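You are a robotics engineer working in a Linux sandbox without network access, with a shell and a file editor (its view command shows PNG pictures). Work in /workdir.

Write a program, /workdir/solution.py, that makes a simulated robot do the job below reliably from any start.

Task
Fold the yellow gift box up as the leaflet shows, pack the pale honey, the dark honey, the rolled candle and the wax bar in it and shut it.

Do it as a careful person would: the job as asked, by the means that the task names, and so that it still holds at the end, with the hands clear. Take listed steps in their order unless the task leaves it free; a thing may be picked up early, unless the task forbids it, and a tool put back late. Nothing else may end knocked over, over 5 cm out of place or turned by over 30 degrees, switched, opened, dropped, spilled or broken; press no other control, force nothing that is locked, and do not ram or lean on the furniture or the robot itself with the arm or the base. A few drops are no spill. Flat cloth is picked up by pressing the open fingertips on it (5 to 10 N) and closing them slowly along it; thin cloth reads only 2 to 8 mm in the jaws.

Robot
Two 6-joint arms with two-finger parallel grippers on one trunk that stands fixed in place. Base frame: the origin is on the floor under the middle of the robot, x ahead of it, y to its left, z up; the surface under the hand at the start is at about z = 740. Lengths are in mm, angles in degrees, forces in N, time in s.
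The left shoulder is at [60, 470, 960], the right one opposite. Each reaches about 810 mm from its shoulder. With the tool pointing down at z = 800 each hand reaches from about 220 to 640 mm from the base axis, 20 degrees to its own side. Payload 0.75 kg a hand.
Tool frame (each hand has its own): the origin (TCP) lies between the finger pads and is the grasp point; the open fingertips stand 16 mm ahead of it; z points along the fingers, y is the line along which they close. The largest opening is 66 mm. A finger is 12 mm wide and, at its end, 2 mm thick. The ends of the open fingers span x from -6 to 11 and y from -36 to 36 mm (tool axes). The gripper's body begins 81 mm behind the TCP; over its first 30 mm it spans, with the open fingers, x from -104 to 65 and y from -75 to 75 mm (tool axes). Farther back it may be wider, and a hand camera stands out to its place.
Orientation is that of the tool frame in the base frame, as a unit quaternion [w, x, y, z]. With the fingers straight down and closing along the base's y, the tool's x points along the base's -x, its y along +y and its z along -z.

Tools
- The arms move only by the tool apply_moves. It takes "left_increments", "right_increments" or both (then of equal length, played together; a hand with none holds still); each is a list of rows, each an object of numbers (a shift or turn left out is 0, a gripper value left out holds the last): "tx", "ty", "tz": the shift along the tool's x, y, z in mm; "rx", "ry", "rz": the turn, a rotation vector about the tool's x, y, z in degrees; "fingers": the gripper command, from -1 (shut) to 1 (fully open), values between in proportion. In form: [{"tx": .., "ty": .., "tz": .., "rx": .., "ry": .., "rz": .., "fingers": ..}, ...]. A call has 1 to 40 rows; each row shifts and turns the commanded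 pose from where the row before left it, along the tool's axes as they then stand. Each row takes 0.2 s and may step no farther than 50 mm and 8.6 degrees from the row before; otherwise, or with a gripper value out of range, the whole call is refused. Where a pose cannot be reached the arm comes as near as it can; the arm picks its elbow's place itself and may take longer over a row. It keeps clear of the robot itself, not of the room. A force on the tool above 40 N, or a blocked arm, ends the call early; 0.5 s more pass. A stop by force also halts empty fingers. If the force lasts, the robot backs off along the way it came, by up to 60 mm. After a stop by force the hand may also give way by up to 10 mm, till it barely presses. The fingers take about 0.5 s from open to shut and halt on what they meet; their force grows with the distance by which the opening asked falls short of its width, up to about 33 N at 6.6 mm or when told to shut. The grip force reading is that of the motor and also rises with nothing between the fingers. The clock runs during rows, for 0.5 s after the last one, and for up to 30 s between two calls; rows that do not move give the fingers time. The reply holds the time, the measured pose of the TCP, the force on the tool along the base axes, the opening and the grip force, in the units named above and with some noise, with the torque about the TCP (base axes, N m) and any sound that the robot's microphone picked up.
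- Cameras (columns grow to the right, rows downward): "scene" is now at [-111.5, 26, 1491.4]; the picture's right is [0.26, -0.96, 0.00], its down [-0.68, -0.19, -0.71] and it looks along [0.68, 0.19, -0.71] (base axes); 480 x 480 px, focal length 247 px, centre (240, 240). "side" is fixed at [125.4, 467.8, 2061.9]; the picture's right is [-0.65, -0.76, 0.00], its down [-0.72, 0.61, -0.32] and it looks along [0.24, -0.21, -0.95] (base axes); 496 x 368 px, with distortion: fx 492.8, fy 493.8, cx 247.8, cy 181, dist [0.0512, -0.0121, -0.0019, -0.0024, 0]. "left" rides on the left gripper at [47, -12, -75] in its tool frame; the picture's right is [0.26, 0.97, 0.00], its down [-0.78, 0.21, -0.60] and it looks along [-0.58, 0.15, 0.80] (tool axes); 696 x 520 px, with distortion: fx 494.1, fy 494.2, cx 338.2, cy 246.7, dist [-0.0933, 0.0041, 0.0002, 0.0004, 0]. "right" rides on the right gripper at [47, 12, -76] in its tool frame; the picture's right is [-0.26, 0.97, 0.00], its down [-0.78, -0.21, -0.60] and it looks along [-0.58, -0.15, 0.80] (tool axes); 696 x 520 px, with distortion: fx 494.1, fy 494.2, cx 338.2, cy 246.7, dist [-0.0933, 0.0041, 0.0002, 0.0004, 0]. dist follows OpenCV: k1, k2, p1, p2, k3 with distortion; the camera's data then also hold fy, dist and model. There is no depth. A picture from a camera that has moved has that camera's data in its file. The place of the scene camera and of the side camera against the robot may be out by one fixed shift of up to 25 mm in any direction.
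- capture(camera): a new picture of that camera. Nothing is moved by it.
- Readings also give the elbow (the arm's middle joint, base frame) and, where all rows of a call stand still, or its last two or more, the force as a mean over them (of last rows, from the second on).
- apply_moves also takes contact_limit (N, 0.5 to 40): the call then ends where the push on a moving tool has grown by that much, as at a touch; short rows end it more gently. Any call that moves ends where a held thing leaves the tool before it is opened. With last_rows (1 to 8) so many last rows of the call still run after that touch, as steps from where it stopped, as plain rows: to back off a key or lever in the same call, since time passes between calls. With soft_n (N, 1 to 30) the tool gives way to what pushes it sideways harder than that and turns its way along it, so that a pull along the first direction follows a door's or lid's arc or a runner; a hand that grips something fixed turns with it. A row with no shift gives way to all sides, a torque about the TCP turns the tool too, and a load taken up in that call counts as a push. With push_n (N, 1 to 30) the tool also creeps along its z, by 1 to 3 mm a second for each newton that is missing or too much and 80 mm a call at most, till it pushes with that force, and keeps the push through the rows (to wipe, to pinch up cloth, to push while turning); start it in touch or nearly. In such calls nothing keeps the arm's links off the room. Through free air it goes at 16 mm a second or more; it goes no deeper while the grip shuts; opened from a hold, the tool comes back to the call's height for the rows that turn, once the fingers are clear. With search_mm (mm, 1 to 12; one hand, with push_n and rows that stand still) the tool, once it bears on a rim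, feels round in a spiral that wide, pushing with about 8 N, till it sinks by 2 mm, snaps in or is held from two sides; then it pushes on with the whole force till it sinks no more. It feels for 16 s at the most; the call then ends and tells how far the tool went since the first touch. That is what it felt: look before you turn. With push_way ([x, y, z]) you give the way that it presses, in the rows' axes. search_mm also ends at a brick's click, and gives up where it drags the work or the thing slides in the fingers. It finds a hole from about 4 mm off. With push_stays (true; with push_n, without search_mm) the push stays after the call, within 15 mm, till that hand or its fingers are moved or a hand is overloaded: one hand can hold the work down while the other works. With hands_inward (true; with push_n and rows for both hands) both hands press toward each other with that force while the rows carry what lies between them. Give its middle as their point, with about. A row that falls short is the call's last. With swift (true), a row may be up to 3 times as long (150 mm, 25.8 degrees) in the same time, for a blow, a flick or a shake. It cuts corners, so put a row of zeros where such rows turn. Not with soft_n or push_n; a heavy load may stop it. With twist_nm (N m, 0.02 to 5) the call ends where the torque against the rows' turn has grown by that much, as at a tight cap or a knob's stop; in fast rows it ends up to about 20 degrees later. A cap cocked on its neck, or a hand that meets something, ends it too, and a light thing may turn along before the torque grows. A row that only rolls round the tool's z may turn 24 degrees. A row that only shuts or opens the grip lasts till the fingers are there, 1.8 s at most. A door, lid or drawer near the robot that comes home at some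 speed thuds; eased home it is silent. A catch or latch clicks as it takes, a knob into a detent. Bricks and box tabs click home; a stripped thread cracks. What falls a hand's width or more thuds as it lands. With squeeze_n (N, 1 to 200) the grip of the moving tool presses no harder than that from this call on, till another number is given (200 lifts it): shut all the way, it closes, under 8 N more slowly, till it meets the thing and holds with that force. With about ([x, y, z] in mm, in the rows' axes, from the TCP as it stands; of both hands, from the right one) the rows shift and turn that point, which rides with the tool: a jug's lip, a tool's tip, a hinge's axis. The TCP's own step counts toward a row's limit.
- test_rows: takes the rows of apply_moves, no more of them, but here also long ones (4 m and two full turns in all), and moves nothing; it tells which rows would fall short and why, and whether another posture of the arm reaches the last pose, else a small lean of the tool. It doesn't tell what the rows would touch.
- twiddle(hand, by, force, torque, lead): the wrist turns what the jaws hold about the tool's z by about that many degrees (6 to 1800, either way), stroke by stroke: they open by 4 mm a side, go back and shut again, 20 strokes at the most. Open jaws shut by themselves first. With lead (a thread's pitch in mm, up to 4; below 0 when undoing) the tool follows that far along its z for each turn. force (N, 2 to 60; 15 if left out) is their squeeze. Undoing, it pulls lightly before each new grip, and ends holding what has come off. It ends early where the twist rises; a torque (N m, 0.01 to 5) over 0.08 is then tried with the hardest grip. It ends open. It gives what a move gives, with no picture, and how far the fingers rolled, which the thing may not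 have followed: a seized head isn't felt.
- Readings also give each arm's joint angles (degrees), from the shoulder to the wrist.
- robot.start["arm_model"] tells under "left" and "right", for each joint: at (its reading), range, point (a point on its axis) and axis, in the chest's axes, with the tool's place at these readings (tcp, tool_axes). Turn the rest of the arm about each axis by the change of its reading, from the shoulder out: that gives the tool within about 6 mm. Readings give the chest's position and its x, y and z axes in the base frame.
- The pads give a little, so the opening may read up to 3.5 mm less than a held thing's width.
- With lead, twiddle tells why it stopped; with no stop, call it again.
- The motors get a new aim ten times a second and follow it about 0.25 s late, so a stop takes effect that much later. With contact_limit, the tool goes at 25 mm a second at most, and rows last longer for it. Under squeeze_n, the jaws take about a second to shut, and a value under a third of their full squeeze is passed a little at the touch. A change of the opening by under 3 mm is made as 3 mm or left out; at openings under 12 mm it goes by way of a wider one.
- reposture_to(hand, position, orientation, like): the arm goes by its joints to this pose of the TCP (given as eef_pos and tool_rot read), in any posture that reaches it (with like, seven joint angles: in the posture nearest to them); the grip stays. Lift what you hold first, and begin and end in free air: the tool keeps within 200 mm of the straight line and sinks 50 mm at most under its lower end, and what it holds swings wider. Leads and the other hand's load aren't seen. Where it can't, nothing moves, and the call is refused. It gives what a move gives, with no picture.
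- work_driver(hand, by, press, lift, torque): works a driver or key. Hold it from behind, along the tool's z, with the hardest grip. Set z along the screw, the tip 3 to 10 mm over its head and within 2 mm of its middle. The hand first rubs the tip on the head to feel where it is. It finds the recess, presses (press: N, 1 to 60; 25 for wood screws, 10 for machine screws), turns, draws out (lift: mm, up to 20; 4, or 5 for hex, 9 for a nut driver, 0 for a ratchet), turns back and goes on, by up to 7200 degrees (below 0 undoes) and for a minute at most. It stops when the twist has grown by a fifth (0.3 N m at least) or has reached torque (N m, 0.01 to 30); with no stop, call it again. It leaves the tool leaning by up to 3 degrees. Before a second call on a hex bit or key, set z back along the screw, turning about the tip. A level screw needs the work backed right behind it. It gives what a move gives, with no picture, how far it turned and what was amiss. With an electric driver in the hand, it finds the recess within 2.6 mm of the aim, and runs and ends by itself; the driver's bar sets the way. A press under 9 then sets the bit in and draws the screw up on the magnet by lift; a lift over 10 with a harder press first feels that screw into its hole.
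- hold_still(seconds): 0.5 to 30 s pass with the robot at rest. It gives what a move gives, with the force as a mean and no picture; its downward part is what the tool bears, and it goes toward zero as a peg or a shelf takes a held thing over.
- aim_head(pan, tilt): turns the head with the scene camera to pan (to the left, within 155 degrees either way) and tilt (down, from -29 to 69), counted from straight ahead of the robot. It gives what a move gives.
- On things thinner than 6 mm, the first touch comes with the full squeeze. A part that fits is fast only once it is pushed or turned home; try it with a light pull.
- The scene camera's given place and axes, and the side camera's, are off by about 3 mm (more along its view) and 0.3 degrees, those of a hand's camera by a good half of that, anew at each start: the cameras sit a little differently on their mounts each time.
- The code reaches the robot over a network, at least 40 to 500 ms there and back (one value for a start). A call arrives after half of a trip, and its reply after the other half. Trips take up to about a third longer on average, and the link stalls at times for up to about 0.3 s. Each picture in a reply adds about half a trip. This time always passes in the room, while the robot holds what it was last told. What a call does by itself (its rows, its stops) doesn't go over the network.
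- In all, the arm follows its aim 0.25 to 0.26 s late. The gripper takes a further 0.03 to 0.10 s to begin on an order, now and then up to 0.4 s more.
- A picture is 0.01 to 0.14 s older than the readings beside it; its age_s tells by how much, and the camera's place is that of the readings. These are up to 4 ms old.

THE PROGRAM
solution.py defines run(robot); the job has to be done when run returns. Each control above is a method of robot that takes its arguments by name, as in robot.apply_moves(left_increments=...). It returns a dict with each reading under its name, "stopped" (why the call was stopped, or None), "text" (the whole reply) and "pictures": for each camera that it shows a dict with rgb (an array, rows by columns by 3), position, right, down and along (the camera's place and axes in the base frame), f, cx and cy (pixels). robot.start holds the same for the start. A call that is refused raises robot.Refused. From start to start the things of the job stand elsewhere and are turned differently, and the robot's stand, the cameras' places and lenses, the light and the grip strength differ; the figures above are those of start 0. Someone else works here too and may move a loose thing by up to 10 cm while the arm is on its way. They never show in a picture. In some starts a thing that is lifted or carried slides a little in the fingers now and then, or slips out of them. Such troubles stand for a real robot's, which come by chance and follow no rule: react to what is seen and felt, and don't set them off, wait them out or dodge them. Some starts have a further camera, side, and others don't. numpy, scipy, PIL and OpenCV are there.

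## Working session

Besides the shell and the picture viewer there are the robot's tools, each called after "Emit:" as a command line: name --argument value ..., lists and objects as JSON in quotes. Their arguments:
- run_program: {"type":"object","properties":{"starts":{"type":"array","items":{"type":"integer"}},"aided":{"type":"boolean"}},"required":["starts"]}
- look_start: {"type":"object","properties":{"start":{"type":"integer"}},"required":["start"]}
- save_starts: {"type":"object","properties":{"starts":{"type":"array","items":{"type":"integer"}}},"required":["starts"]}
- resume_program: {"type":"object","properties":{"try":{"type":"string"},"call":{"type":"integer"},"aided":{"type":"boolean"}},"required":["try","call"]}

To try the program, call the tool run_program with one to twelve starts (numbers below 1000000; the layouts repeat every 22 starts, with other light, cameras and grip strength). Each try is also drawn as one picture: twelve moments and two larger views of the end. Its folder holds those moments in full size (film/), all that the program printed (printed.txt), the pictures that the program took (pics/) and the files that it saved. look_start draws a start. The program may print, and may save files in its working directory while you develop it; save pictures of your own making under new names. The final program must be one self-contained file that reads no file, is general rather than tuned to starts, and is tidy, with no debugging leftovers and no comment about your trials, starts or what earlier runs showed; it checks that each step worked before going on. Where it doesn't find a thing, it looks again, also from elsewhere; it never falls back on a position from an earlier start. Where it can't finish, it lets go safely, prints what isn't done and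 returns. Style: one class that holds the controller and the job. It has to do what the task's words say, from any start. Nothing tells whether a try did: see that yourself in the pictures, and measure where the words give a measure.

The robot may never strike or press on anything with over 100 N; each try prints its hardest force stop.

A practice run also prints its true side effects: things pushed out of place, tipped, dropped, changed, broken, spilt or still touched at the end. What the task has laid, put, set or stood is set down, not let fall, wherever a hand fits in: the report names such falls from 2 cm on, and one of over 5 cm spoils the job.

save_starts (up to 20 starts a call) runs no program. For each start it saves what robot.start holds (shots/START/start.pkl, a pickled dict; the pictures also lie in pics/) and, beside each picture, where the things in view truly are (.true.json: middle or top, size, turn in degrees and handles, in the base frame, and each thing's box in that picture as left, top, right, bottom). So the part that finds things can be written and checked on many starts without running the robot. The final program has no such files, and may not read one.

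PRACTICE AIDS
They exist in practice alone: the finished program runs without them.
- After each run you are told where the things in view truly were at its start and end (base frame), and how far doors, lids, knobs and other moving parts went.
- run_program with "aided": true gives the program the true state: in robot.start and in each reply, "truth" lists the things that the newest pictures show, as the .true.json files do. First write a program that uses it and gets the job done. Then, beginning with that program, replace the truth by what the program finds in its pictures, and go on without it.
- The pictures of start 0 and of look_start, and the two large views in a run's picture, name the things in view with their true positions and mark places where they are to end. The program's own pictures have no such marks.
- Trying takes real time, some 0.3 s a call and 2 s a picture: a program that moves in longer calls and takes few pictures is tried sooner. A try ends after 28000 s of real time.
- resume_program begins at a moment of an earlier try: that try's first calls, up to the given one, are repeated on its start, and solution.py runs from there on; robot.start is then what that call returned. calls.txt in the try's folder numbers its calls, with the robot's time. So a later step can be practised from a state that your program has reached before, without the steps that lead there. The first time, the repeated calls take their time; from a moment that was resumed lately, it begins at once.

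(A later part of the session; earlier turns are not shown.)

```bash
cd /workdir && cat src/5_motion.py; cat src/dev.py
```

```text
ATTEMPTS = 5


class GiftBoxJob:
    """Controls the arms and does the job. Poses and pushes are given in the box frame; trouble raises RuntimeError."""

    def __init__(self, robot):
        self.robot, self.reply = robot, robot.start
        self.left, self.right = self.make_arm("left", -1), self.make_arm("right", 1)
        self.arm = self.left
        self.state = dict.fromkeys(STATE, 0.)
        self.changes, self.locked = {}, set()
        self.room = SimpleNamespace(leaflet=None, table=None, board=None, goods={})
        self.clicked, self.holding = False, None

    # ------------------------------------------------------------ moving an arm

    def make_arm(self, name, sign):
        model = self.reply["arm_model"][name]
        tcp = self.read_tcp(name)
        arm = SimpleNamespace(
            name=name, sign=sign, limits=np.array(model["range"])[MOVING_JOINTS],
            shoulder=np.add(self.reply["chest position"], model["point"][1]), errors=np.zeros(len(ERROR_SPREAD)),
            mount=invert(tcp) @ camera_pose(self.reply["pictures"][name]), command=tcp, in_step=False, fingers=1.,
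            bias=np.zeros(6), heading=np.zeros(6), views=[], took_at=None)
        arm.q = self.read_joints(arm)
        return arm

    def read_tcp(self, name):
        return frame(Rotation.from_quat(np.roll(self.reply[name + "_tool_rot"], -1)).as_matrix(), self.reply[name + "_eef_pos"])

    def read_joints(self, arm):
        return nearest_joints(arm, self.read_tcp(arm.name), np.array(self.reply[arm.name + "_joint angles"])[MOVING_JOINTS])

    @contextmanager
    def using(self, arm):
        self.arm, before = arm, self.arm
        try:
            yield
        finally:
            self.arm = before

    @property
    def place(self):
        return np.array([self.state[key] for key in STATE[:3]])

    @property
    def box(self):
        return on_table(self.place)

    @property
    def expected(self):
        return {**self.state, **self.changes}

    @property
    def headroom(self):
        """The height above which the hand is clear of the box and the goods."""
        return max(90, box_corners(self.expected)[:, 2].max() + 22, box_corners(self.state)[:, 2].max() + 22)

    @property
    def width(self):
        return self.reply[self.arm.name + "_gripper_width"]

    @property
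    def load(self):
        return self.reply[self.arm.name + "_force"][2]

    def reached(self):
        return invert(self.box) @ tip_at(self.arm, self.read_joints(self.arm))

    def aimed(self):
        return invert(self.box) @ tip_at(self.arm, self.arm.q)

    def call(self, control, **arguments):
        """Runs a control with the present arm. Any stop is trouble, unless card has only slid between the fingers."""
        arm = self.arm
        try:
            self.reply = getattr(self.robot, control)(**arguments)
        except self.robot.Refused as refusal:
            raise RuntimeError(f"{control} was refused: {refusal}") from refusal
        self.clicked |= "click" in self.reply["text"]
        if self.reply["stopped"] or "out of reach" in self.reply["text"]:
            arm.q, arm.command, arm.in_step = self.read_joints(arm), self.read_tcp(arm.name), False
            arm.bias = SAG * weight_torques(arm, arm.q)
            reason = self.reply["stopped"] or "a pose was out of reach"
            if "held thing" not in reason or self.width < 1 or arm.took_at is not None:
                raise RuntimeError(reason)

    def lead(self, q, push=None):
        """How far the joints have to be commanded beyond q to overcome weight and friction, and to push."""
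        arm = self.arm
        torques = weight_torques(arm, q)
        extra = (FRICTION + LOAD_FRICTION * abs(torques)) * arm.heading + arm.bias
        if push is not None:
            levers = self.levers(q)
            give = levers * .0573 / STIFFNESS[:, None]
            extra = extra + give @ (self.box[:3, :3] @ push - np.linalg.solve(levers.T @ give, levers.T @ extra))
        return extra - SAG * torques

    def levers(self, q):
        """How far the fingertips move for a degree of each joint."""
        tcp, points, axes = chain(self.arm, q)
        return np.radians(np.cross(axes, (tcp @ TIP)[:3, 3] - points))

    def play(self, postures, width=None, push=None, late=False, **options):
        """One row for each posture. Widths are spread over the rows; `late` holds the quick fingers back by a row."""
        arm = self.arm
        fingers = np.full(len(postures), arm.fingers)
        if width is not None:
            widths = np.interp(np.linspace(0, 1, len(postures) + 1)[1:], np.linspace(0, 1, np.size(width)), np.ravel(width))
            fingers = np.clip(widths / 33 - 1, -1, 1)
        if late:
            postures, fingers = [*postures, postures[-1]], np.r_[arm.fingers, fingers]
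        rows, origins = [], []
        previous = self.read_joints(arm) if push is None else arm.q
        for number, (q, opening) in enumerate(zip(postures, fingers)):
            arm.heading = np.clip(arm.heading + (q - previous) / (.06 if push is None else .4), -1, 1)
            start, goal = arm.command, chain(arm, q + self.lead(q, push))[0]
            offset, rotation = difference(start, goal)
            for part in np.linspace(0, 1, int(max(norm(offset) / 49, norm(rotation) / 8.5)) + 2)[1:]:
                command = blend(start, goal, part)
                values = np.hstack([*difference(arm.command, command), opening]).tolist()
                rows.append(dict(zip(("tx", "ty", "tz", "rx", "ry", "rz", "fingers"), values)))
                origins.append(number)
                arm.command = command
            arm.q, arm.fingers, previous = q, opening, q
        for first in range(0, len(rows), 40):
            self.call("apply_moves", **{arm.name + "_increments": rows[first:first + 40]}, **options)
            if self.reply["stopped"]:
                row = re.search(r"row (\d+)", self.reply["stopped"])
                rest = origins[:first + (int(row[1]) if row else 40)][-1]
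                return self.play(postures[rest:], 33 * (1 + np.r_[0, fingers[rest:]]), push, **options)

    def postures(self, poses, step=25, angle=5.5, q=None):
        """Postures along straight lines through the poses."""
        q = self.arm.q if q is None else q
        start, found = tip_at(self.arm, q), []
        for goal in self.box @ np.reshape(poses, (-1, 4, 4)):
            offset, rotation = difference(start, goal)
            count = max(1, int(np.ceil(max(norm(offset) / step, norm(rotation) / angle) - 1e-3)))
            for part in np.linspace(0, 1, count + 1)[1:]:
                target = posture_for(self.arm, blend(start, goal, part), q)
                found.extend(np.linspace(q, target, int(abs(target - q).max() / (1.6 * angle)) + 2)[1:])
                q = target
            start = goal
        return found

    def go(self, poses, width=None, step=25, angle=5.5, **options):
        self.play(self.postures(poses, step, angle), width, **options)

    def settle(self):
        """Takes out what friction has left between the hand and its aim, in free air."""
        arm = self.arm
        for _ in range(2):
            if norm((self.reached() - self.aimed())[:3, 3]) > 1.2:
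                miss = arm.q - self.read_joints(arm)
                arm.bias = arm.bias + .8 * miss * (miss * arm.heading > 0)
                self.play([arm.q])
        arm.bias = arm.bias / 2

    def press(self, force):
        self.arm.heading[1:3] = np.clip(-force * .0573 * self.levers(self.arm.q)[1:3, 2], -1, 1)
        self.play([self.arm.q] * 2, push=-force * Z)

    def grip(self, width, squeeze=200):
        self.arm.fingers = float(np.clip(width / 33 - 1, -1, 1))
        self.call("apply_moves", **{self.arm.name + "_increments": [{"fingers": self.arm.fingers}]}, squeeze_n=squeeze)

    def pinch(self):
        self.grip(0)
        if not 1 < self.width < 5:
            raise RuntimeError(f"the fingers hold {self.width} mm instead of the card")

    def wait(self, seconds):
        self.call("hold_still", seconds=seconds)

    def reposture(self, q):
        """Goes by the joints; this alone can bend the wrist the other way, and it brings the command back in step."""
        arm = self.arm
        target = q - SAG * weight_torques(arm, q)
        tcp = chain(arm, target)[0]
        self.call("reposture_to", hand=arm.name, position=tcp[:3, 3].tolist(), like=np.insert(target, 2, 0).tolist(),
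                  orientation=np.roll(Rotation.from_matrix(tcp[:3, :3]).as_quat(), 1).tolist())
        arm.q, arm.command, arm.in_step, arm.bias, arm.heading = q, tcp, True, np.zeros(6), np.zeros(6)

    def column(self, q, height):
        """Postures up from q until all of the hand is above a height, as straight as the arm's reach and joints allow."""
        arm, found = self.arm, [q]
        pose = tip_at(arm, q)
        rise = max(0, TABLE_Z + height - apply(pose, HAND_CORNERS)[:, 2].min())
        for z in np.linspace(0, rise, int(np.ceil(rise / 36)) + 1)[1:]:
            wrist = chain(arm, found[0])[1][4] + z * Z - arm.shoulder
            q = posture_for(arm, shift(*z * Z - unit(wrist) * max(0, norm(wrist) - 599)) @ pose, q)
            found.append(np.clip(q, arm.limits[:, 0] + 6, arm.limits[:, 1] - 6))
        return found

    def arc(self, start, goal):
        """Postures evenly between two, as few as the rows allow."""
        poses = [chain(self.arm, q)[0] for q in np.linspace(start, goal, 9)]
        size = max(max(norm(offset) / 42, norm(rotation) / 7.5) for offset, rotation in map(difference, poses, poses[1:]))
        return list(np.linspace(start, goal, int(max(8 * size, abs(goal - start).max() / 12)) + 2)[1:])

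    def travel(self, q, width=None, height=None):
        """Up, over the box and down to a posture."""
        arm = self.arm
        line = np.linspace(tip_at(arm, arm.q)[:2, 3], tip_at(arm, q)[:2, 3], 9)
        height = height or (self.headroom if norm(line - self.place[:2]).min() < 260 else 90)
        by_joints = q[4] * arm.q[4] < 0 or not arm.in_step
        for extra in range(45 * by_joints, 106, 15):
            up, down = self.column(arm.q, height + extra), self.column(q, height + extra)[::-1]
            over = self.arc(up[-1], down[0])
            if min(apply(tip_at(arm, p), HAND_CORNERS)[:, 2].min() for p in over) > TABLE_Z + height - 8:
                break
        held = 33 * (arm.fingers + 1)
        width = held if width is None else width
        if by_joints:
            self.play(up)
            self.reposture(down[0])
            up = over = []
        if len(down) > 1:
            down.insert(-1, .3 * down[-2] + .7 * down[-1])
        self.play(up[1:] + over + down, [held] * max(len(up), 1) + [width] * len(over + down))

    def choose(self, *paths):
        """The number of the path that leaves the joints most leeway, and the posture in which to begin it."""
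        options = [(*leeway(self.arm, self.box @ np.array(path), bend), number)
                   for number, path in enumerate(paths) for bend in (1, -1)]
        spare, q, number = max(options, key=lambda option: option[0] - .01 * abs(option[1][3]))
        if spare < 1:
            raise RuntimeError("the arm can't reach the work")
        return number, q

    def approach(self, path, width, lead_in=()):
        """Travels to a path's beginning, by way of some poses before it."""
        self.travel(self.choose([*lead_in, *path])[1], width)
        if len(lead_in):
            self.go([*lead_in[1:], path[0]])
        self.settle()

    def park(self):
        arm = self.arm
        spot = arm.shoulder * (1, 1, 0) + (300, 40, TABLE_Z + 300)
        self.travel(posture_for(arm, hand_pose(spot), RESTING), 66)

    # ------------------------------------------------------------ looking

    def capture(self, camera):
        self.reply = {**self.reply, **self.robot.capture(camera=camera)}
        return self.reply["pictures"][camera]

    def snapshot(self):
        return make_view(self.capture(self.arm.name), self.arm, self.read_joints(self.arm))

    def photograph(self, target, distance, swivel=0, tilt=0, lean=0):
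        """A hand camera's view of a point of the base frame, from the side of the shoulder swivelled by an angle."""
        arm = self.arm
        bearing = turn(Z, atan2(*(target - arm.shoulder)[1::-1]))
        camera = invert(TIP) @ arm.mount
        height = self.headroom if norm(target[:2] - self.place[:2]) < 200 else 90
        for more, back in lattice((0, -10, 10, -20, 20, 30, 40), range(0, 200, 20)):
            pose = bearing @ turn(X, tilt) @ turn(Y, -lean - more) @ turn(Z, swivel + 15 * arm.sign) @ hand_pose(0 * X)
            pose[:3, 3] = target - apply(pose @ camera, unit((0, -.2, 1)) * (distance + back))
            (spare, q), corners = leeway(arm, pose[None], 1), apply(pose, HAND_CORNERS)
            if spare > 5 and corners[:, 2].min() > TABLE_Z + height and clearance(self.room, corners).min() > 25:
                self.travel(q, 66)
                return self.snapshot()
        raise RuntimeError("the arm can't bring its camera to the work")

    def calibrate(self, shots):
        """Learns how far the arm's readings are off, from views of the flat blank in different postures."""
        arm = self.arm
        arm.views, spread = [], LOOSE if arm is self.left else {}
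        for x, y, *viewpoint in shots:
            view = self.photograph(apply(self.box, (x, y, 0)), *viewpoint)
            rough = overlay([view], self.state)
            refine([view], rough, rough, LOOSE, (24, 14, 8, 5, 3, 3), jitter=20)
            count, share = support([view])
            if count > 80 and share > .8:
                view.jitter = np.zeros(6)
                mount_camera(view)
                arm.views.append(view)
                for tolerance in (60, 20, 6, 2, 1, 1):
                    self.state = adjust(arm.views, self.state, self.state, spread, tolerance, .5, calibrate=True)
        if len(arm.views) < .6 * len(shots):
            raise RuntimeError(f"the {arm.name} hand's camera doesn't see the flat box")

    def search(self, find, enough, what):
        """Looks round with the head until a thing is found; gives its place and the view."""
        for pan, tilt in (15, 45), (-12, 52), (35, 52), (10, 66), (10, 30):
            self.call("aim_head", pan=pan, tilt=tilt)
            view = make_view(self.capture("scene"))
            place, score = find(view)
            if score > enough:
                return place, view
        raise RuntimeError(f"{what} isn't seen")

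    def survey(self):
        """Finds the blank, the leaflet, the table and the board, and calibrates both arms."""
        room = self.room
        for arm in self.right, self.left:
            with self.using(arm):
                self.park()
        blank, view = self.search(find_blank, .6, "the flat box")
        self.state.update(zip(STATE, blank))
        room.table = find_table(view, blank[:2])
        room.leaflet = self.search(find_leaflet, .4, "the leaflet")[0]
        room.board = self.search(find_board, .1, "the board with the goods")[0]
        self.calibrate([(60, 0, 430), (20, 0, 300, 75), (0, 30, 240, 40, -30), (130, 0, 250, 0, 0, -15), (0, -30, 240, -40, 30),
                        (20, 0, 300, -75), (40, 0, 260, -140, 0, 20)])
        head_error = (self.place - blank) * (1, 1, 0)
        room.leaflet, room.board = room.leaflet + head_error, room.board + head_error
        room.table[:, 2] -= room.table[:, :2] @ head_error[:2]
        self.park()
        with self.using(self.right):
            self.calibrate([(30, -60, 420), (0, -120, 300, 45, -15), (60, -120, 300, -45, 15)])
            self.look_at_goods(list(GOODS), list(GOODS), room.board)
            self.park()

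    def look(self):
        """Finds the box again and measures its creases, from more sides if those that were worked on don't show well."""
        middles = [apply(folded(crease, self.expected), PANELS[crease].corners).mean(0) for crease in self.changes]
        target = apply(self.box, np.mean(middles or [0 * X], 0) * (.3, .8, .5) - 12 * X)
        views = []
        for viewpoint in (410,), (400, 35, -20), (400, -35, 20), (540,):
            views.append(self.photograph(target, *viewpoint))
            state, lead = fit_box(views, self.state, self.changes, self.locked)
            count, share = support(views)
            if count > 50 and share > .45 and lead > 3:
                self.state, self.changes = state, {}
                return
        raise RuntimeError("the box isn't seen as it should be")

    def look_at_goods(self, names, wanted, near):
        """Finds the named things round a place, from two sides, and from farther off if a wanted one isn't there."""
        for distance, swivel in (250 + 35 * len(wanted), 45), (450, 25), (450, 70):
            views = [self.photograph(np.r_[near[:2], TABLE_Z + 30], distance, way * swivel) for way in (1, -1)]
            found = find_goods(views, names, near)
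            if len(found) == len(GOODS):
                self.room.board = board_under(found, self.room.board)
            self.room.goods.update(found)
            if set(wanted) <= set(found):
                return
        raise RuntimeError("not seen: " + ", ".join(set(wanted) - set(found)))

import pickle,glob,traceback,time,copy
np.set_printoptions(precision=1,suppress=True,linewidth=200)
_out=[]
def say(*a): _out.append(' '.join(map(str,a))); open('out.txt','w').write('\n'.join(_out)+'\n')
class Count:
    def __init__(s,r): s.r=r; s.start=r.start; s.Refused=r.Refused; s.n=0; s.hook=None
    def __getattr__(s,a):
        def f(**k):
            r=getattr(s.r,a)(**k); s.n+=1; return r
        return f
class Dev(GiftBoxJob):
    verbose=0
    def __init__(s,robot,run=None,n=0):
        s.done=0; s.tr=[]
        r=Count(robot); s.log=[]; s.saves={}; s.T={}; s.things={}; s.t0=time.time()
        if run: s.__dict__.update(pickle.loads(pickle.load(open(glob.glob(f'/workdir/*/{run}/states.pkl')[0],'rb'))[n])); s.robot=r; s.reply=robot.start; r.n=n
        else: super().__init__(r)
    def save(s,tag=''):
        vs=[a.views for a in(s.left,s.right)]
        for a in(s.left,s.right): a.views=[SimpleNamespace(**{k:x for k,x in v.__dict__.items() if k not in('rgb','yellow','open','tint','card')}) for v in a.views]
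        s.saves[s.robot.n]=pickle.dumps({k:v for k,v in s.__dict__.items() if k not in('robot','reply','log','saves','t0','verbose','survey')}); s.left.views,s.right.views=vs
        pickle.dump(s.saves,open('states.pkl','wb'))
        if tag: say(f"#{s.robot.n} {tag} t={s.reply['clock']:.0f}")
    def truth(s):
        t=s.reply.get('truth',[]); s.things.update({x['name']:x for x in t}); return true_state(t,s.state['yaw'])
    def capture(s,camera):
        p=super().capture(camera); T=s.truth(); s.T.update(T)
        s.log.append(dict(n=s.robot.n,cam=camera,pic=dict(p,rgb=cv2.imencode('.webp',p['rgb'],[cv2.IMWRITE_WEBP_QUALITY,101])[1]),q=s.read_joints(s.arm),T=dict(s.T),things=dict(s.things),seen=[x['name'] for x in s.reply.get('truth',[])],state=dict(s.state),changes=dict(s.changes),locked=set(s.locked),
            arm=SimpleNamespace(**{**s.arm.__dict__,'views':[]}),room=copy.deepcopy(s.room),stack=[f.name for f in traceback.extract_stack()][-8:-1]))
        pickle.dump(s.log[-1],open(f'pic{s.robot.n:04d}.pkl','wb')); return p
    def rep(s,tag=''):
        T=s.truth(); ch={k:v for k,v in T.items() if k in CREASES and abs(v-s.T.get(k,0))>1.5}; s.T.update(ch); b=''
        if 'x' in T: b=f"box{apply(invert(s.box),[T['x'],T['y'],s.things['yellow gift box']['centre'][2]]).round().astype(int)}{T['yaw']-s.state['yaw']:.0f}/{s.things['yellow gift box']['tilt']}"
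        say(s.robot.n,tag,s.aimed()[:3,3].round().astype(int),'e',(s.reached()-s.aimed())[:3,3],'F',(s.box[:3,:3].T@s.reply[s.arm.name+'_force']).round().astype(int),'w',s.width,b,' '.join(f'{SHORT[k]}={v:.0f}' for k,v in ch.items()))
    def call(s,control,**k):
        try: super().call(control,**k)
        except RuntimeError as e: s.rep('STOP '+str(e)[:100]); raise
        ex=[l for l in s.reply['text'].split('\n') if l and not l.startswith(('left','right','clock','chest','head','stop'))]
        if ex: say(s.robot.n,*ex)
        s.rep([f.name for f in traceback.extract_stack() if f.name not in('call','play','go')][-1])
    def look(s):
        ch=list(s.changes); n=len(s.log)
        try: super().look()
        finally:
            T=s.T; d=[s.state[k]-T.get(k,0) for k in STATE[:3]]
            say('LOOK',len(s.log)-n,s.place,'d',np.array(d),*[f'{SHORT[k]}={s.state[k]:.0f}/{T.get(k,0):.0f}' for k in CREASES if k in ch or T and abs(s.state[k]-T.get(k,0))>6])
    def look_at_goods(s,*a):
        try: super().look_at_goods(*a)
        finally: say('GOODS',s.arm.name,*[f"{k[:4]} {v} d{v[:2]-s.things[k]['centre'][:2] if k in s.things else ''}" for k,v in s.room.goods.items() if k in a[1]])
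    def better_place(s,name,grips):
        p=super().better_place(name,grips); say('PLACE',name,s.place,'->',p,s.merits(STAGES[name],np.array([s.place,p]))); return p
    def work(s,first=None,last=99):
        steps=sum(s.plan().values(),[])
        for i in range(s.done if first is None else first,min(last+1,len(steps))):
            f,*a=steps[i]; s.done=i; s.save(f'step{i} {f.__name__}{a}')
            def g(*a):
                try: return f(*a)
                except RuntimeError as e: say('FAIL',f.__name__,a,str(e)[:90]); s.save(); raise
            if i==0: s.survey=g
            try: s.insist(g,*a)
            finally: s.__dict__.pop('survey',0)
        s.done=i+1; s.save('END')
def run(robot):
    try: job(robot)
    except Exception as e: say('HALT',[l.strip() for l in traceback.format_exc().split('\n') if '^^' not in l][-2:-7:-1] if type(e) is not RuntimeError else e)
def which(robot,*opts):
    """picks the saved state whose clock is nearest"""
    def t(o): return float(re.search(rf'^#{o[1]} .*t=(\d+)',open(f'/workdir/data/{o[0]}/out.txt').read(),re.M)[1])
    return min(opts,key=lambda o:abs(t(o)-robot.start['clock'])+np.abs(pickle.loads(pickle.load(open(f'/workdir/data/{o[0]}/states.pkl','rb'))[o[1]])['left'].command[:3,3]-robot.start['left_eef_pos']).sum()/10)
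```

```bash
cd /workdir && for s in 2 5 7; do grep '^#' data/105_start$s/out.txt | tr '\n' ' '; echo; done
```

```text
#0 step0 survey[] t=0 #38 step1 steer[] t=66 #48 step2 raise_wall[1] t=86 #75 step3 raise_wall[-1] t=159 #101 step4 carry['ears'] t=229 #111 step5 fold_ear[-1, -1] t=250 #131 step6 fold_ear[-1, 1] t=291 #150 step7 fold_ear[1, -1] t=331 #178 step8 fold_ear[1, 1] t=386 #207 step9 carry['rocking'] t=443 #207 step10 rock[-1] t=443 #220 step11 rock[1] t=479 #232 step12 carry['sides'] t=515 #232 step13 seat_back[] t=515 #245 step14 lock_side[1] t=547 
#0 step0 survey[] t=0 #38 step1 steer[] t=61 #48 step2 raise_wall[1] t=80 #77 step3 raise_wall[-1] t=154 #104 step4 carry['ears'] t=222 #115 step5 fold_ear[-1, -1] t=242 #136 step6 fold_ear[-1, 1] t=282 #154 step7 fold_ear[1, -1] t=318 #183 step8 fold_ear[1, 1] t=372 #211 step9 carry['rocking'] t=425 #220 step10 rock[-1] t=444 #233 step11 rock[1] t=477 #244 step12 carry['sides'] t=510 #254 step13 seat_back[] t=530 #268 step14 lock_side[1] t=559 #302 step15 lock_side[-1] t=642 #334 step16 square_side[-1] t=716 #340 step17 square_side[1] t=725 #346 step18 look[] t=735 #348 step19 carry['packing'] t=738 #357 step20 pack['pale honey'] t=755 
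#0 step0 survey[] t=0 #38 step1 steer[] t=60 #48 step2 raise_wall[1] t=80 #76 step3 raise_wall[-1] t=152 #105 step4 carry['ears'] t=221 #115 step5 fold_ear[-1, -1] t=244 #136 step6 fold_ear[-1, 1] t=284 #157 step7 fold_ear[1, -1] t=325 #186 step8 fold_ear[1, 1] t=380 #215 step9 carry['rocking'] t=434 #226 step10 rock[-1] t=455 #239 step11 rock[1] t=488 #252 step12 carry['sides'] t=524 #252 step13 seat_back[] t=524 
```

```bash
cd /workdir && ./lg 105 2 150 285
```

```text
154 approach [45 -126 14] e [0.4 0. -0.3] F [9 -7 -6] w 65.9 box[3 -7 2]-1/0 
155 sweep_ear [45 -126 8] e [2.7 -0.5 0.5] F [-9 5 7] w 65.9 box[3 -7 1]-1/0 
156 press [45 -126 8] e [-0.7 0.8 -0.5] F [6 -4 12] w 65.9 box[3 -7 1]-1/0 
157 sweep_ear [35 -125 10] e [2.1 0.2 -0.3] F [11 -6 10] w 45.5 box[3 -7 1]-1/0 rbe=5 bw=83
158 sweep_ear [28 -126 9] e [2.3 0.6 0.3] F [9 -4 12] w 26.7 box[3 -7 1]-1/0 rbe=36 bw=86
159 sweep_ear [27 -123 13] e [-1.4 0.4 -0. ] F [4 -3 15] w 26.3 box[3 -7 1]-1/0 rbe=52
160 sweep_ear [23 -122 13] e [-0.7 0.6 0.5] F [5 -4 14] w 25.6 box[3 -7 1]-1/0 rbe=62
161 sweep_ear [23 -119 14] e [-1.6 -0.7 -1.3] F [4 -4 12] w 25.7 box[3 -7 1]-1/0 rbe=70
162 sweep_ear [21 -117 13] e [0.3 -0. 0.4] F [5 -2 12] w 30.4 box[3 -7 1]-1/0 rbe=83
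163 sweep_ear [25 -109 16] e [-0.3 0.2 0.2] F [1 -1 15] w 47.6 box[3 -7 1]-1/0 rbe=106 bw=80
164 sweep_ear [29 -100 16] e [0.3 -0.1 0.2] F [-2 1 15] w 64.7 box[3 -8 1]-1/0 rbe=136 bw=70
165 wait [29 -101 17] e [0. 0. -0.1] F [-3 0 15] w 64.9 box[3 -8 1]-1/0 
166 sweep_ear [15 -124 6] e [0.4 0.3 1.2] F [0 0 4] w 7.3 box[-3 -7 1]-3/0 rbe=78 rfe=75 fw=76
167 sweep_ear [16 -124 13] e [-1.5 1. -0.4] F [6 -3 -5] w 7.3 box[-3 -7 2]-3/0 
168 sweep_ear [16 -107 7] e [-0.4 0.3 0.6] F [-4 0 8] w 7.2 box[0 -4 1]-2/0 rbe=86
169 press [16 -107 7] e [-0.1 0.1 0.4] F [2 -1 8] w 6.6 box[0 -4 1]-2/0 
170 sweep_ear [23 -96 12] e [-1.9 -2.8 -0.1] F [-3 -2 13] w 36.1 box[-1 -6 2]-2/0 rbe=114 bw=63
171 sweep_ear [28 -87 17] e [-1.3 -2.2 -0.2] F [0 -2 12] w 65.3 box[-1 -8 1]-2/0 rbe=150 bw=61
172 wait [26 -89 17] e [0. -0. 0.] F [0 -3 11] w 65.3 box[-1 -8 1]-2/0 
173 sweep_ear [13 -112 6] e [1. 1.2 1.1] F [-1 2 4] w 7.5 box[-1 -11 1]-2/0 rbe=88 bw=64
174 sweep_ear [14 -111 12] e [-1.5 0.7 -0.8] F [5 -2 -5] w 8.1 box[-1 -11 1]-2/0 
LOOK 1 [433.6 385.8 -11.6] d [-1.3 7.6 1.3] bw=62/64 rfe=87/75 rbe=87/88
#178 step8 fold_ear[1, 1] t=386
182 approach [45 126 14] e [-0. 0. 1.4] F [9 6 -5] w 66.0 box[3 -7 1]-1/0 
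183 settle [45 126 14] e [-0.7 -0.5 -0.2] F [-8 -4 2] w 66.0 box[3 -7 1]-1/0 
184 sweep_ear [45 126 8] e [0.6 -0.3 -0.2] F [-8 -3 6] w 66.0 box[3 -7 1]-1/0 
185 press [45 126 8] e [-1.3 0.2 -1.2] F [4 2 10] w 65.9 box[3 -7 1]-1/0 
186 sweep_ear [35 125 10] e [0.3 0.6 -1.6] F [11 5 10] w 45.8 box[3 -7 1]-1/0 lbe=16 bw=75
187 sweep_ear [26 126 8] e [0.8 0. 0.3] F [9 3 13] w 26.4 box[4 -7 1]-1/0 lbe=41 bw=79
188 sweep_ear [24 125 11] e [-1.4 -0.2 0.1] F [4 2 15] w 25.9 box[4 -7 1]-1/0 lbe=54
189 sweep_ear [20 124 12] e [-1. -0.4 0.3] F [3 3 14] w 25.4 box[4 -7 1]-1/0 lbe=62
190 sweep_ear [19 121 12] e [-1.1 0.4 -0.7] F [2 3 13] w 26.5 box[4 -7 1]-1/0 lbe=69
191 sweep_ear [18 118 12] e [-0.1 0. -0.1] F [1 2 14] w 30.0 box[4 -7 1]-1/0 lbe=78
192 sweep_ear [22 111 15] e [0.3 -0.1 0.6] F [-3 2 14] w 47.5 box[4 -7 1]-1/0 lbe=100 bw=68
193 sweep_ear [26 102 16] e [-0.1 -0. 0.4] F [-4 0 15] w 65.0 box[4 -7 1]-1/0 lbe=127 bw=65
194 wait [26 102 16] e [0. -0. -0.1] F [-4 -1 14] w 65.0 box[4 -7 1]-1/0 
195 sweep_ear [12 126 6] e [1.1 0.3 1.4] F [2 0 3] w 9.0 box[3 -8 1]-0/0 lbe=72 lfe=59 bw=68
196 sweep_ear [13 126 12] e [1. 0.3 0.4] F [-1 0 -5] w 9.0 box[2 -9 1]-0/0 lfe=62
197 sweep_ear [16 107 7] e [-1.3 -0.2 0.3] F [-4 0 7] w 8.8 box[5 -13 1]-1/0 lfe=68
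198 press [16 107 7] e [-1. 0.2 -0. ] F [1 2 9] w 8.7 box[5 -13 1]-1/0 
199 sweep_ear [23 96 12] e [-4.1 5.5 -0.7] F [-9 3 15] w 37.1 box[6 -13 1]-1/0 lbe=96 bw=51
200 sweep_ear [25 89 16] e [-1.8 2.2 -0.5] F [0 2 10] w 65.0 box[6 -11 1]-1/0 lbe=128 bw=47
201 wait [24 91 16] e [0.1 0. 0. ] F [0 1 10] w 65.0 box[6 -11 1]-1/0 
202 sweep_ear [10 115 5] e [1.1 -0.5 1.2] F [2 -2 5] w 7.3 box[8 -10 1]-1/0 lfe=64 lbe=75 bw=60
203 sweep_ear [11 114 12] e [-0.7 -0.4 0.4] F [3 2 -5] w 7.5 box[7 -10 2]-1/0 
LOOK 1 [437.2 381.8 -11.7] d [-0.8 7.5 1.2] bw=58/60 lfe=84/67 lbe=75/75 rfe=86/75
#207 step9 carry['rocking'] t=443
PLACE rocking [437.2 381.8 -11.7] -> [437.2 381.8 -11.7] [28.6 28.6]
#207 step10 rock[-1] t=443
209 approach [-64 20 21] e [-1.4 1. -1.9] F [2 0 3] w 38.9 box[3 -7 1]-1/0 
210 settle [-64 20 21] e [-0.2 -1.4 -1. ] F [4 2 -4] w 38.9 box[3 -7 1]-1/0 
211 settle [-64 20 21] e [0.8 -1. 0.3] F [7 0 -5] w 38.9 box[3 -7 1]-1/0 
212 take_front_wall [-57 20 21] e [0.4 -0.3 -0.7] F [-6 -2 4] w 2.0 box[3 -6 2]-1/0 fw=88
213 grip [-57 20 21] e [0.5 -0.4 -0.8] F [-6 -1 4] w 2.0 box[3 -6 2]-1/0 
214 rock [-99 -117 106] e [-0.5 -0.7 1.2] F [-5 5 6] w 2.0 box[-39 -94 109]59/84 fw=78 rfe=88 bw=71 row=84
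215 wait [-99 -117 106] e [-0.6 -0.9 1.1] F [-5 6 6] w 2.0 box[-39 -94 109]59/84 
216 rock [-57 20 21] e [1.5 -1.8 1.2] F [-7 -3 6] w 2.0 box[4 -9 3]-1/1 fw=90 rfe=86 row=43
217 rock [-57 20 21] e [1. 0.3 0.1] F [6 2 -4] w 29.9 box[5 -9 1]-1/0 fw=84
218 rock [-59 45 76] e [1.6 -0.2 0.5] F [-1 0 -6] w 29.9 box[5 -9 1]-1/0 
LOOK 1 [438.9 380.1 -11.5] d [-1.3 8.2 1.1] row=42/42
#220 step11 rock[1] t=479
222 approach [-58 -20 21] e [-0.9 -0.6 -1. ] F [2 -2 3] w 39.9 box[3 -8 1]-1/0 
223 settle [-58 -20 21] e [0.4 0. -0.8] F [-2 0 -6] w 39.9 box[3 -8 1]-1/0 
224 take_front_wall [-57 -20 21] e [1.6 -0.1 1.3] F [-2 2 1] w 2.0 box[5 -7 2]-1/0 fw=87
225 grip [-57 -20 21] e [1.5 -0.1 1.3] F [-3 1 0] w 2.0 box[5 -7 2]-1/0 
226 rock [-99 117 106] e [-1. 0.8 1.4] F [-6 -4 7] w 2.0 box[-36 80 106]-51/78 fw=77 lfe=86 low=77 lbe=84
227 wait [-99 117 106] e [-1.1 0.9 1.4] F [-6 -5 6] w 2.0 box[-36 79 106]-52/77 
228 rock [-56 -20 21] e [1.5 1.1 1.3] F [-6 4 6] w 2.0 box[4 -5 2]-0/0 fw=90 low=38 lbe=75
229 rock [-57 -20 21] e [0.3 -0.1 -0.1] F [6 -2 -5] w 29.9 box[4 -6 1]-0/0 fw=84 lfe=84
230 rock [-59 -45 76] e [0.3 -0.4 -0.5] F [0 1 -6] w 29.9 box[4 -5 1]-0/0 
LOOK 1 [440.6 381.2 -10.8] d [-1.5 7.5 0.9] lfe=68/84 low=38/38
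#232 step12 carry['sides'] t=515
PLACE sides [440.6 381.2 -10.8] -> [440.6 381.2 -10.8] [23.4 23.4]
#232 step13 seat_back[] t=515
236 settle [44 98 53] e [0.4 1. -0.2] F [-1 0 -4] w 33.9 box[3 -7 1]-1/0 
237 grip [44 98 53] e [0.9 1.1 0.2] F [-1 0 1] w 2.0 box[5 -7 1]-0/0 
238 seat_back [23 90 43] e [2.6 -0.6 2.7] F [4 -1 9] w 2.0 box[10 -12 1]4/0 lbe=84 low=23 bw=91
239 seat_back [26 91 46] e [1.6 -0.5 1.8] F [0 0 0] w 2.0 box[10 -13 1]5/0 low=30 bw=87
240 grip [26 91 46] e [1.6 0.4 2.1] F [-1 1 -4] w 29.9 box[10 -13 1]5/0 lbe=75 bw=82
241 seat_back [-11 92 93] e [-0.2 0.4 -1.1] F [6 2 -4] w 29.9 box[10 -13 1]5/0 
LOOK 1 [446.4 374.6 -5.3] d [-1.7 7.6 0.7] bw=80/82 lfe=69/84 low=30/30
#245 step14 lock_side[1] t=547
247 approach [-8 194 61] e [-1. -0.1 -2.2] F [1 2 3] w 31.9 box[2 -7 1]-1/0 
248 settle [-8 194 61] e [1. -0.3 0.6] F [-2 -1 -4] w 31.9 box[2 -7 1]-1/0 
249 settle [-8 194 61] e [1. -0. 1.5] F [-3 -3 2] w 31.9 box[2 -7 1]-1/0 
250 grip [-8 194 61] e [0.8 0.2 1.2] F [-5 -7 2] w 2.0 box[2 -7 2]-1/0 
251 lock_side [-8 51 94] e [1. 2.7 3.3] F [-4 2 3] w 2.0 box[3 -9 2]-1/0 liw=15 lwt=45 lfe=88 low=85 lbe=88 bw=76
252 lock_side [-8 51 94] e [0.7 -0.6 0.2] F [-5 4 3] w 2.0 box[2 -8 1]-1/0 lwt=47 low=86
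253 lock_side [-8 38 67] e [1.2 0.6 3.8] F [6 -3 -1] w 24.2 box[2 -8 1]-1/0 liw=17 lwt=62 lbe=90
254 stroke [-8 35 66] e [1. 0.1 2.3] F [6 -4 -1] w 27.0 box[2 -8 1]-1/0 liw=20 lwt=69
255 stroke [-8 36 73] e [0.8 -0. 0.2] F [-7 -3 4] w 27.0 box[2 -9 1]-1/0 liw=23 lwt=72 lbe=89
256 stroke [-8 49 70] e [1. -1.1 0.5] F [-5 -3 4] w 0.0 box[2 -8 1]-1/0 liw=21
257 stroke [-8 47 70] e [1.2 -0.5 0.3] F [-5 2 4] w 0.0 box[2 -8 1]-1/0 low=84
258 stroke [-8 75 85] e [0.3 -0.7 1.9] F [6 -2 -2] w 63.6 box[2 -10 1]-1/0 lwt=76 low=82 bw=78
259 stroke [-8 80 62] e [0.6 -0.2 0.5] F [-6 -2 4] w 63.7 box[2 -10 1]-1/0 
260 stroke [-8 66 63] e [0.8 -0.2 2.1] F [6 3 -2] w 45.4 box[2 -17 1]-1/0 low=86 lbe=91
261 stroke [-8 60 54] e [1.1 1.3 0.8] F [2 2 6] w 42.9 box[2 -19 1]-0/0 lwt=67 liw=43 low=91 lfe=92 lbe=98
262 stroke [-8 56 46] e [1. 1.3 1. ] F [1 2 7] w 39.9 box[2 -24 1]0/0 liw=60 lbe=96
263 stroke [-8 81 35] e [2. -0.4 1. ] F [2 0 8] w 26.5 box[2 -8 1]-1/0 liw=91 lwt=61 lfe=90 lbe=92
264 stroke [-8 80 20] e [1.3 0.4 0.4] F [2 2 6] w 27.8 box[1 -8 1]-1/0 liw=100 low=89 lwt=59 lbe=89 bw=79
265 stroke [-8 85 20] e [0.4 -0.4 -0.8] F [-4 0 2] w 22.0 box[0 -6 1]-2/0 liw=107
266 stroke [-7 87 22] e [0. 0. 0.] F [-1 -2 -2] w 16.6 box[0 -6 3]-1/1 liw=117 lwt=54
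267 stroke [-8 88 21] e [-0.7 0.9 -0.8] F [-2 -1 1] w 14.0 box[-1 -6 2]-1/0 lwt=55
268 stroke [-8 90 22] e [0.2 -0.4 -0.8] F [0 -1 0] w 10.0 box[2 -7 5]0/1 liw=120 lwt=59 bw=81
269 stroke [-8 90 23] e [-1.6 0.4 -1.6] F [6 1 -1] w 8.2 box[-1 -7 3]-0/1 lwt=61
270 stroke [-8 90 22] e [0.9 -0.2 -1.3] F [-7 1 4] w 8.2 box[0 -7 2]-1/1 
271 seat_tabs [-8 86 20] e [2.8 2.7 1.8] F [-6 5 11] w 11.8 box[1 -10 3]-2/1 liw=114 lwt=65
272 seat_tabs [-8 85 20] e [3.6 2.8 3.1] F [-4 6 11] w 15.3 box[3 -13 4]-1/1 
273 seat_tabs [-8 83 20] e [3.8 2.2 2.9] F [-6 6 12] w 19.8 box[3 -16 4]-1/1 liw=112 lwt=68
274 seat_tabs [-8 82 20] e [4.1 3.9 3.1] F [-4 7 12] w 23.8 box[3 -17 4]-1/2 
275 stroke [-9 88 25] e [0. 0. 0.] F [1 0 0] w 13.9 box[-2 -8 5]-2/2 lwt=64
276 stroke [-8 90 26] e [-0.6 -1.3 -0.3] F [4 0 0] w 40.3 box[-3 5 1]-3/0 liw=90 lwt=56
277 stroke [-8 76 52] e [-1.5 -1.8 -0.4] F [-1 -1 -6] w 61.8 box[-3 -5 4]-3/1 liw=75 lwt=46 low=81 lfe=88 lbe=88
278 stroke [-8 71 78] e [-0.4 0.2 -2.7] F [-5 4 2] w 61.9 box[-2 -3 22]-3/12 liw=84 lwt=39
279 stroke [-8 96 126] e [-1.4 -0.6 -0.3] F [-1 0 -5] w 62.4 box[-3 35 46]-3/29 liw=77 low=71 lfe=86 lbe=86
FAIL lock_side (1,) the tabs of the side wall didn't click
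280 grip [-8 96 126] e [-1.4 -0.5 -0.3] F [1 -1 -5] w 66.0 box[-2 24 46]-3/29 liw=70 low=60 lfe=84 lbe=83
281 let_go [-21 83 161] e [-0.3 -0.8 -0.9] F [1 1 -5] w 66.0 box[-2 40 1]1/0 lbe=78
```

```bash
cd /workdir && ./lg 105 7 157 300
```

```text
161 approach [45 -126 14] e [1.4 -1.6 2.5] F [9 -7 -4] w 66.0 box[-10 -1 1]0/0 
162 settle [45 -126 14] e [0.5 0.4 0.5] F [9 -7 -4] w 66.0 box[-10 -1 1]0/0 
163 sweep_ear [45 -126 8] e [-0. 0.8 -0.7] F [-8 4 5] w 66.0 box[-10 -1 1]0/0 
164 press [45 -126 8] e [-1.2 -2.1 -1.2] F [1 1 8] w 66.0 box[-10 -1 1]0/0 
165 sweep_ear [35 -125 10] e [1.3 -0.7 -1.6] F [12 -7 10] w 45.2 box[-10 -1 1]0/0 rbe=7 bw=82
166 sweep_ear [27 -126 8] e [0.4 0.1 0.3] F [7 -3 14] w 26.8 box[-9 -1 1]0/0 rbe=37 bw=85
167 sweep_ear [24 -125 11] e [-1.6 0.5 0. ] F [2 0 16] w 25.6 box[-9 -1 1]0/0 rbe=52
168 sweep_ear [20 -123 12] e [-0.7 0.3 0.2] F [1 -2 15] w 24.8 box[-9 -1 1]0/0 rbe=60
169 sweep_ear [20 -121 12] e [-1.3 -0.5 -0.9] F [3 -3 12] w 25.6 box[-9 -1 1]0/0 rbe=69 bw=83
170 sweep_ear [18 -118 12] e [-0.1 0.1 0.3] F [2 -1 15] w 30.0 box[-9 -1 1]0/0 rbe=80 bw=82
171 sweep_ear [22 -111 15] e [-0. 0.3 0.4] F [0 -2 15] w 47.4 box[-9 -1 1]0/0 rbe=101 bw=72
172 sweep_ear [26 -102 15] e [0.3 -0.1 0.3] F [-3 0 15] w 64.6 box[-9 -2 1]0/0 rbe=129 bw=67
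173 wait [26 -102 16] e [0. 0.1 -0.1] F [-2 0 14] w 64.6 box[-9 -2 1]0/0 
174 sweep_ear [13 -125 6] e [2.8 -1. 2.3] F [1 0 3] w 8.0 box[-7 2 1]1/0 rbe=73
175 sweep_ear [15 -126 13] e [-0.9 -0.4 0.1] F [1 0 -4] w 8.0 box[-8 2 2]1/0 
176 sweep_ear [16 -107 7] e [-1.8 -0.3 -0.4] F [-5 1 9] w 8.0 box[-9 5 1]1/0 rfe=100 bw=69
177 press [16 -107 7] e [-0.6 -0.4 -0.5] F [1 0 8] w 7.0 box[-8 5 1]1/0 
178 sweep_ear [23 -96 12] e [-2.1 -4.4 -0.8] F [-2 -5 11] w 36.4 box[-6 5 1]1/0 rfe=84 rbe=98 bw=52
179 sweep_ear [27 -88 16] e [-1.1 -1. -0.1] F [0 -1 11] w 64.4 box[-7 4 2]1/0 rbe=130 bw=47
180 wait [26 -89 16] e [-0. 0.1 0. ] F [-1 -1 11] w 64.6 box[-7 4 2]1/0 
181 sweep_ear [13 -113 6] e [2.4 2.9 0.5] F [1 2 6] w 7.4 box[-5 3 1]1/0 rfe=70 rbe=76 bw=61
182 sweep_ear [15 -110 11] e [-1.2 0.2 -1.5] F [2 -2 -4] w 8.0 box[-6 3 2]0/0 
LOOK 1 [438.7 341. -19.3] d [10. -2. -0.] bw=59/62 rfe=84/70 rbe=76/76
#186 step8 fold_ear[1, 1] t=380
190 approach [45 126 14] e [1.6 1.1 1.9] F [10 8 -4] w 66.0 box[-10 -1 2]-0/0 
191 settle [45 126 14] e [0.8 -0.1 -0. ] F [10 7 -4] w 66.0 box[-10 -1 2]-0/0 
192 sweep_ear [45 126 8] e [1. -0.6 -0.2] F [-8 -5 6] w 66.0 box[-10 -1 2]-0/0 
193 press [45 126 8] e [-1. 0.8 -1.1] F [9 5 13] w 66.0 box[-10 -1 2]-0/0 
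194 sweep_ear [35 125 10] e [1.3 0.7 -1.1] F [12 6 10] w 45.6 box[-10 -1 1]-0/0 lbe=15 bw=74
195 sweep_ear [27 126 9] e [0.7 0. 0. ] F [7 4 14] w 26.2 box[-9 -1 1]0/0 lbe=41 bw=79
196 sweep_ear [25 125 12] e [-1.7 -0.1 0.2] F [4 3 16] w 25.2 box[-9 -1 1]0/0 lbe=55
197 sweep_ear [20 124 12] e [-1. -0.2 0. ] F [4 4 13] w 24.4 box[-9 -1 1]0/0 lbe=63
198 sweep_ear [20 121 12] e [-1.1 0.3 -0.4] F [3 3 11] w 26.0 box[-9 -1 1]0/0 lbe=71
199 sweep_ear [18 119 12] e [-0.1 -0.2 0.3] F [5 1 12] w 30.0 box[-9 -1 1]0/0 lbe=81
200 sweep_ear [22 111 15] e [-0.1 -0.2 0.4] F [0 3 16] w 47.6 box[-9 -1 1]0/0 lbe=102 bw=68
201 sweep_ear [26 102 16] e [-0.1 -0.3 -0. ] F [-1 1 11] w 64.4 box[-9 -1 1]0/0 lbe=130 bw=66
202 wait [26 102 16] e [0.1 0. -0.1] F [-1 1 12] w 64.4 box[-9 -1 1]0/0 
203 sweep_ear [12 125 6] e [1.3 -2.7 0.8] F [1 -3 5] w 7.6 box[-10 -1 1]0/0 lbe=73 lfe=67 bw=69
204 sweep_ear [14 123 12] e [-0.1 -0.2 1.2] F [0 0 -4] w 8.4 box[-11 0 2]0/0 
205 sweep_ear [16 107 7] e [-1.6 -0.6 0. ] F [-4 0 8] w 8.2 box[-6 -5 1]-1/0 lfe=69 lbe=76
206 press [16 107 7] e [-1.6 -0.5 -0.2] F [-3 1 8] w 7.8 box[-6 -5 1]-1/0 
207 sweep_ear [23 96 12] e [-3.4 3.6 -0.8] F [-7 1 15] w 35.8 box[-6 -4 1]-1/0 lbe=100 bw=51
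208 sweep_ear [26 87 16] e [-1.7 1.7 -0.1] F [-2 2 11] w 64.0 box[-6 -3 2]-1/0 lbe=128 bw=36
209 wait [24 89 16] e [0. -0.1 -0. ] F [-2 2 11] w 64.0 box[-6 -3 2]-1/0 
210 sweep_ear [11 113 6] e [2.5 -2. 1.5] F [2 0 4] w 8.4 box[-3 -4 1]-2/0 lbe=74 bw=52
211 sweep_ear [13 111 12] e [-0.7 1.1 -0.6] F [-1 -1 -4] w 8.8 box[-4 -5 2]-1/0 
LOOK 1 [442.8 336.4 -20.7] d [9.5 -1.6 0.1] bw=49/52 lfe=84/69 lbe=74/74 rfe=83/70
#215 step9 carry['rocking'] t=434
PLACE rocking [442.8 336.4 -20.7] -> [455. 335. -16.] [6.4 30. ]
217 approach [-66 0 21] e [-0.6 -0.6 -1.8] F [1 -2 3] w 40.0 box[-9 -2 2]0/0 
218 settle [-66 0 21] e [-0.4 0.3 -1.1] F [6 0 -4] w 40.0 box[-9 -2 2]0/0 
219 settle [-66 0 21] e [1.5 0. 1.3] F [-1 0 -5] w 40.0 box[-9 -2 2]0/0 
220 take_front_wall [-58 0 21] e [0.3 0.1 -1.7] F [-6 -1 2] w 2.0 box[-9 -2 1]0/0 fw=86
221 grip [-58 0 21] e [0.3 0.1 -1.7] F [-7 1 2] w 2.0 box[-9 -2 1]0/0 
222 carry [-45 -2 21] e [-0.2 -0.2 -0.7] F [-4 1 3] w 2.0 box[2 1 2]4/0 bw=54
223 grip [-45 -2 21] e [0.1 -0.8 -1.6] F [-6 1 3] w 30.0 box[2 1 1]4/0 fw=84
224 carry [-48 -2 61] e [0.3 1.9 0.9] F [-1 -1 -5] w 30.0 box[2 1 1]4/0 
LOOK 1 [454.7 334.2 -16.3] d [9.7 -1.9 -0.1] lfe=84/69 rfe=82/70
PLACE rocking [454.7 334.2 -16.3] -> [454.7 334.2 -16.3] [30. 30.]
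#226 step10 rock[-1] t=455
228 approach [-58 20 21] e [-1.6 -0.1 -0.7] F [2 1 3] w 40.0 box[-10 -1 1]0/0 
229 settle [-58 20 21] e [-1.1 -0.9 -2.1] F [-7 -1 1] w 40.0 box[-10 -1 1]0/0 
230 settle [-58 20 21] e [1.3 -0.8 0.5] F [0 -1 -5] w 40.0 box[-10 -1 1]0/0 
231 take_front_wall [-57 20 21] e [2.9 0.5 1.6] F [-8 -2 2] w 2.0 box[-7 -1 2]0/0 fw=87
232 grip [-57 20 21] e [2.9 0.5 1.6] F [-6 -2 3] w 2.0 box[-7 -1 2]0/0 
233 rock [-99 -117 106] e [-0.2 -0.5 2.3] F [-5 5 7] w 2.0 box[-48 -87 106]50/78 fw=76 rfe=86 row=77 bw=59
234 wait [-99 -117 106] e [-0.3 -0.6 2.4] F [-6 7 7] w 2.0 box[-48 -87 106]50/78 
235 rock [-56 20 21] e [1.3 -1. 1.2] F [-8 -3 8] w 2.0 box[-9 -3 2]-1/0 fw=90 bw=61 row=38
236 rock [-57 20 21] e [0.6 0.1 -0.1] F [7 2 -3] w 30.0 box[-8 -3 1]-1/0 fw=84
237 rock [-59 45 76] e [1.8 -0.3 0.6] F [-2 -1 -5] w 30.0 box[-8 -3 1]-1/0 
LOOK 1 [454.8 331.6 -17.2] d [8.7 -2. -0.3] row=40/38
#239 step11 rock[1] t=488
241 approach [-58 -20 21] e [-0.3 1.8 -2.1] F [2 -2 3] w 40.0 box[-9 -1 1]0/0 
242 settle [-58 -20 21] e [0.2 1.6 -0.2] F [6 -2 -6] w 40.0 box[-9 -1 1]0/0 
243 settle [-58 -20 21] e [-1.2 0.2 0.4] F [2 0 -5] w 40.0 box[-9 -1 1]0/0 
244 take_front_wall [-57 -20 21] e [2. -0.5 -1.5] F [-5 2 3] w 2.0 box[-8 -1 1]0/0 fw=88
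245 grip [-57 -20 21] e [2. -0.5 -1.5] F [-5 2 3] w 2.0 box[-8 -1 1]0/0 
246 rock [-99 117 106] e [1.9 1.1 3.4] F [-7 -5 9] w 2.0 box[-47 86 107]-51/78 fw=76 lfe=86 low=78 lbe=83
247 wait [-99 117 106] e [2. 1.4 3.2] F [-7 -5 8] w 2.0 box[-47 86 106]-52/78 
248 rock [-56 -20 21] e [1.6 0.8 1. ] F [-6 4 4] w 2.0 box[-9 1 5]0/2 fw=90 low=38 lbe=74
249 rock [-57 -20 21] e [1.3 -1.1 0.3] F [6 -2 -4] w 30.0 box[-7 1 1]-0/0 fw=84
250 rock [-59 -45 76] e [1.5 -0.5 0.5] F [-1 1 -5] w 30.0 box[-7 1 1]0/0 
LOOK 1 [457.5 332.6 -17.5] d [9.3 -2.2 -0.3] lfe=70/85 low=38/37
#252 step12 carry['sides'] t=524
PLACE sides [457.5 332.6 -17.5] -> [457.5 332.6 -17.5] [24.9 24.9]
#252 step13 seat_back[] t=524
254 settle [53 99 54] e [1. -0.1 -0.7] F [10 4 -4] w 34.0 box[-10 -1 1]0/0 
255 settle [53 99 54] e [1.8 -0.3 0.1] F [8 3 -3] w 34.0 box[-10 -1 1]0/0 
256 grip [53 99 54] e [-0.3 -1. 0.1] F [9 3 0] w 2.0 box[-9 -2 2]1/0 
257 seat_back [23 90 43] e [4.6 -0.4 4.7] F [2 -1 9] w 2.0 box[-3 -7 2]5/0 lbe=85 low=31 bw=90
258 seat_back [26 91 46] e [2. -0.8 3. ] F [-1 0 -1] w 2.0 box[-4 -8 1]6/0 lbe=82 bw=86
259 grip [26 91 46] e [1.8 1.8 3.1] F [-1 0 -1] w 30.0 box[-4 -7 1]6/0 lbe=75 bw=72
260 seat_back [-11 92 93] e [0.1 -0.7 0.1] F [7 0 -3] w 30.0 box[-4 -7 1]6/0 
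LOOK 1 [460.7 324.8 -11.6] d [9.6 -1.9 0.1] bw=70/72 lfe=70/85 low=32/31
FAIL seat_back () the crease back stands at 70 degrees only
LOOK 1 [460.7 325.8 -11.6] d [9.6 -0.9 0.2] lfe=70/85 row=25/38
270 settle [44 99 53] e [-0.2 -0.2 -0.3] F [-1 -1 -5] w 34.0 box[-10 -1 1]-0/0 
271 grip [44 99 53] e [0.3 -0.6 0.9] F [-2 0 0] w 2.0 box[-9 -1 2]0/0 
272 seat_back [23 90 43] e [3.8 0.1 3.9] F [2 0 10] w 2.0 box[-4 -4 2]3/0 lbe=87 bw=92
273 seat_back [26 91 46] e [1.7 0.2 1.9] F [-1 1 0] w 2.0 box[-5 -3 2]4/0 lbe=85 bw=88
274 grip [26 91 46] e [1.1 1.5 1.8] F [2 0 -3] w 30.0 box[-5 -3 1]4/0 lbe=75 bw=72
275 seat_back [-11 92 93] e [0.8 1.5 -0.1] F [7 0 -4] w 30.0 box[-5 -3 1]4/0 
LOOK 1 [464.7 322.4 -8. ] d [9.7 -1.9 -0. ] bw=69/72 lfe=70/85 low=31/31 row=25/38
FAIL seat_back () the crease back stands at 69 degrees only
HALT the crease back stands at 69 degrees only
```

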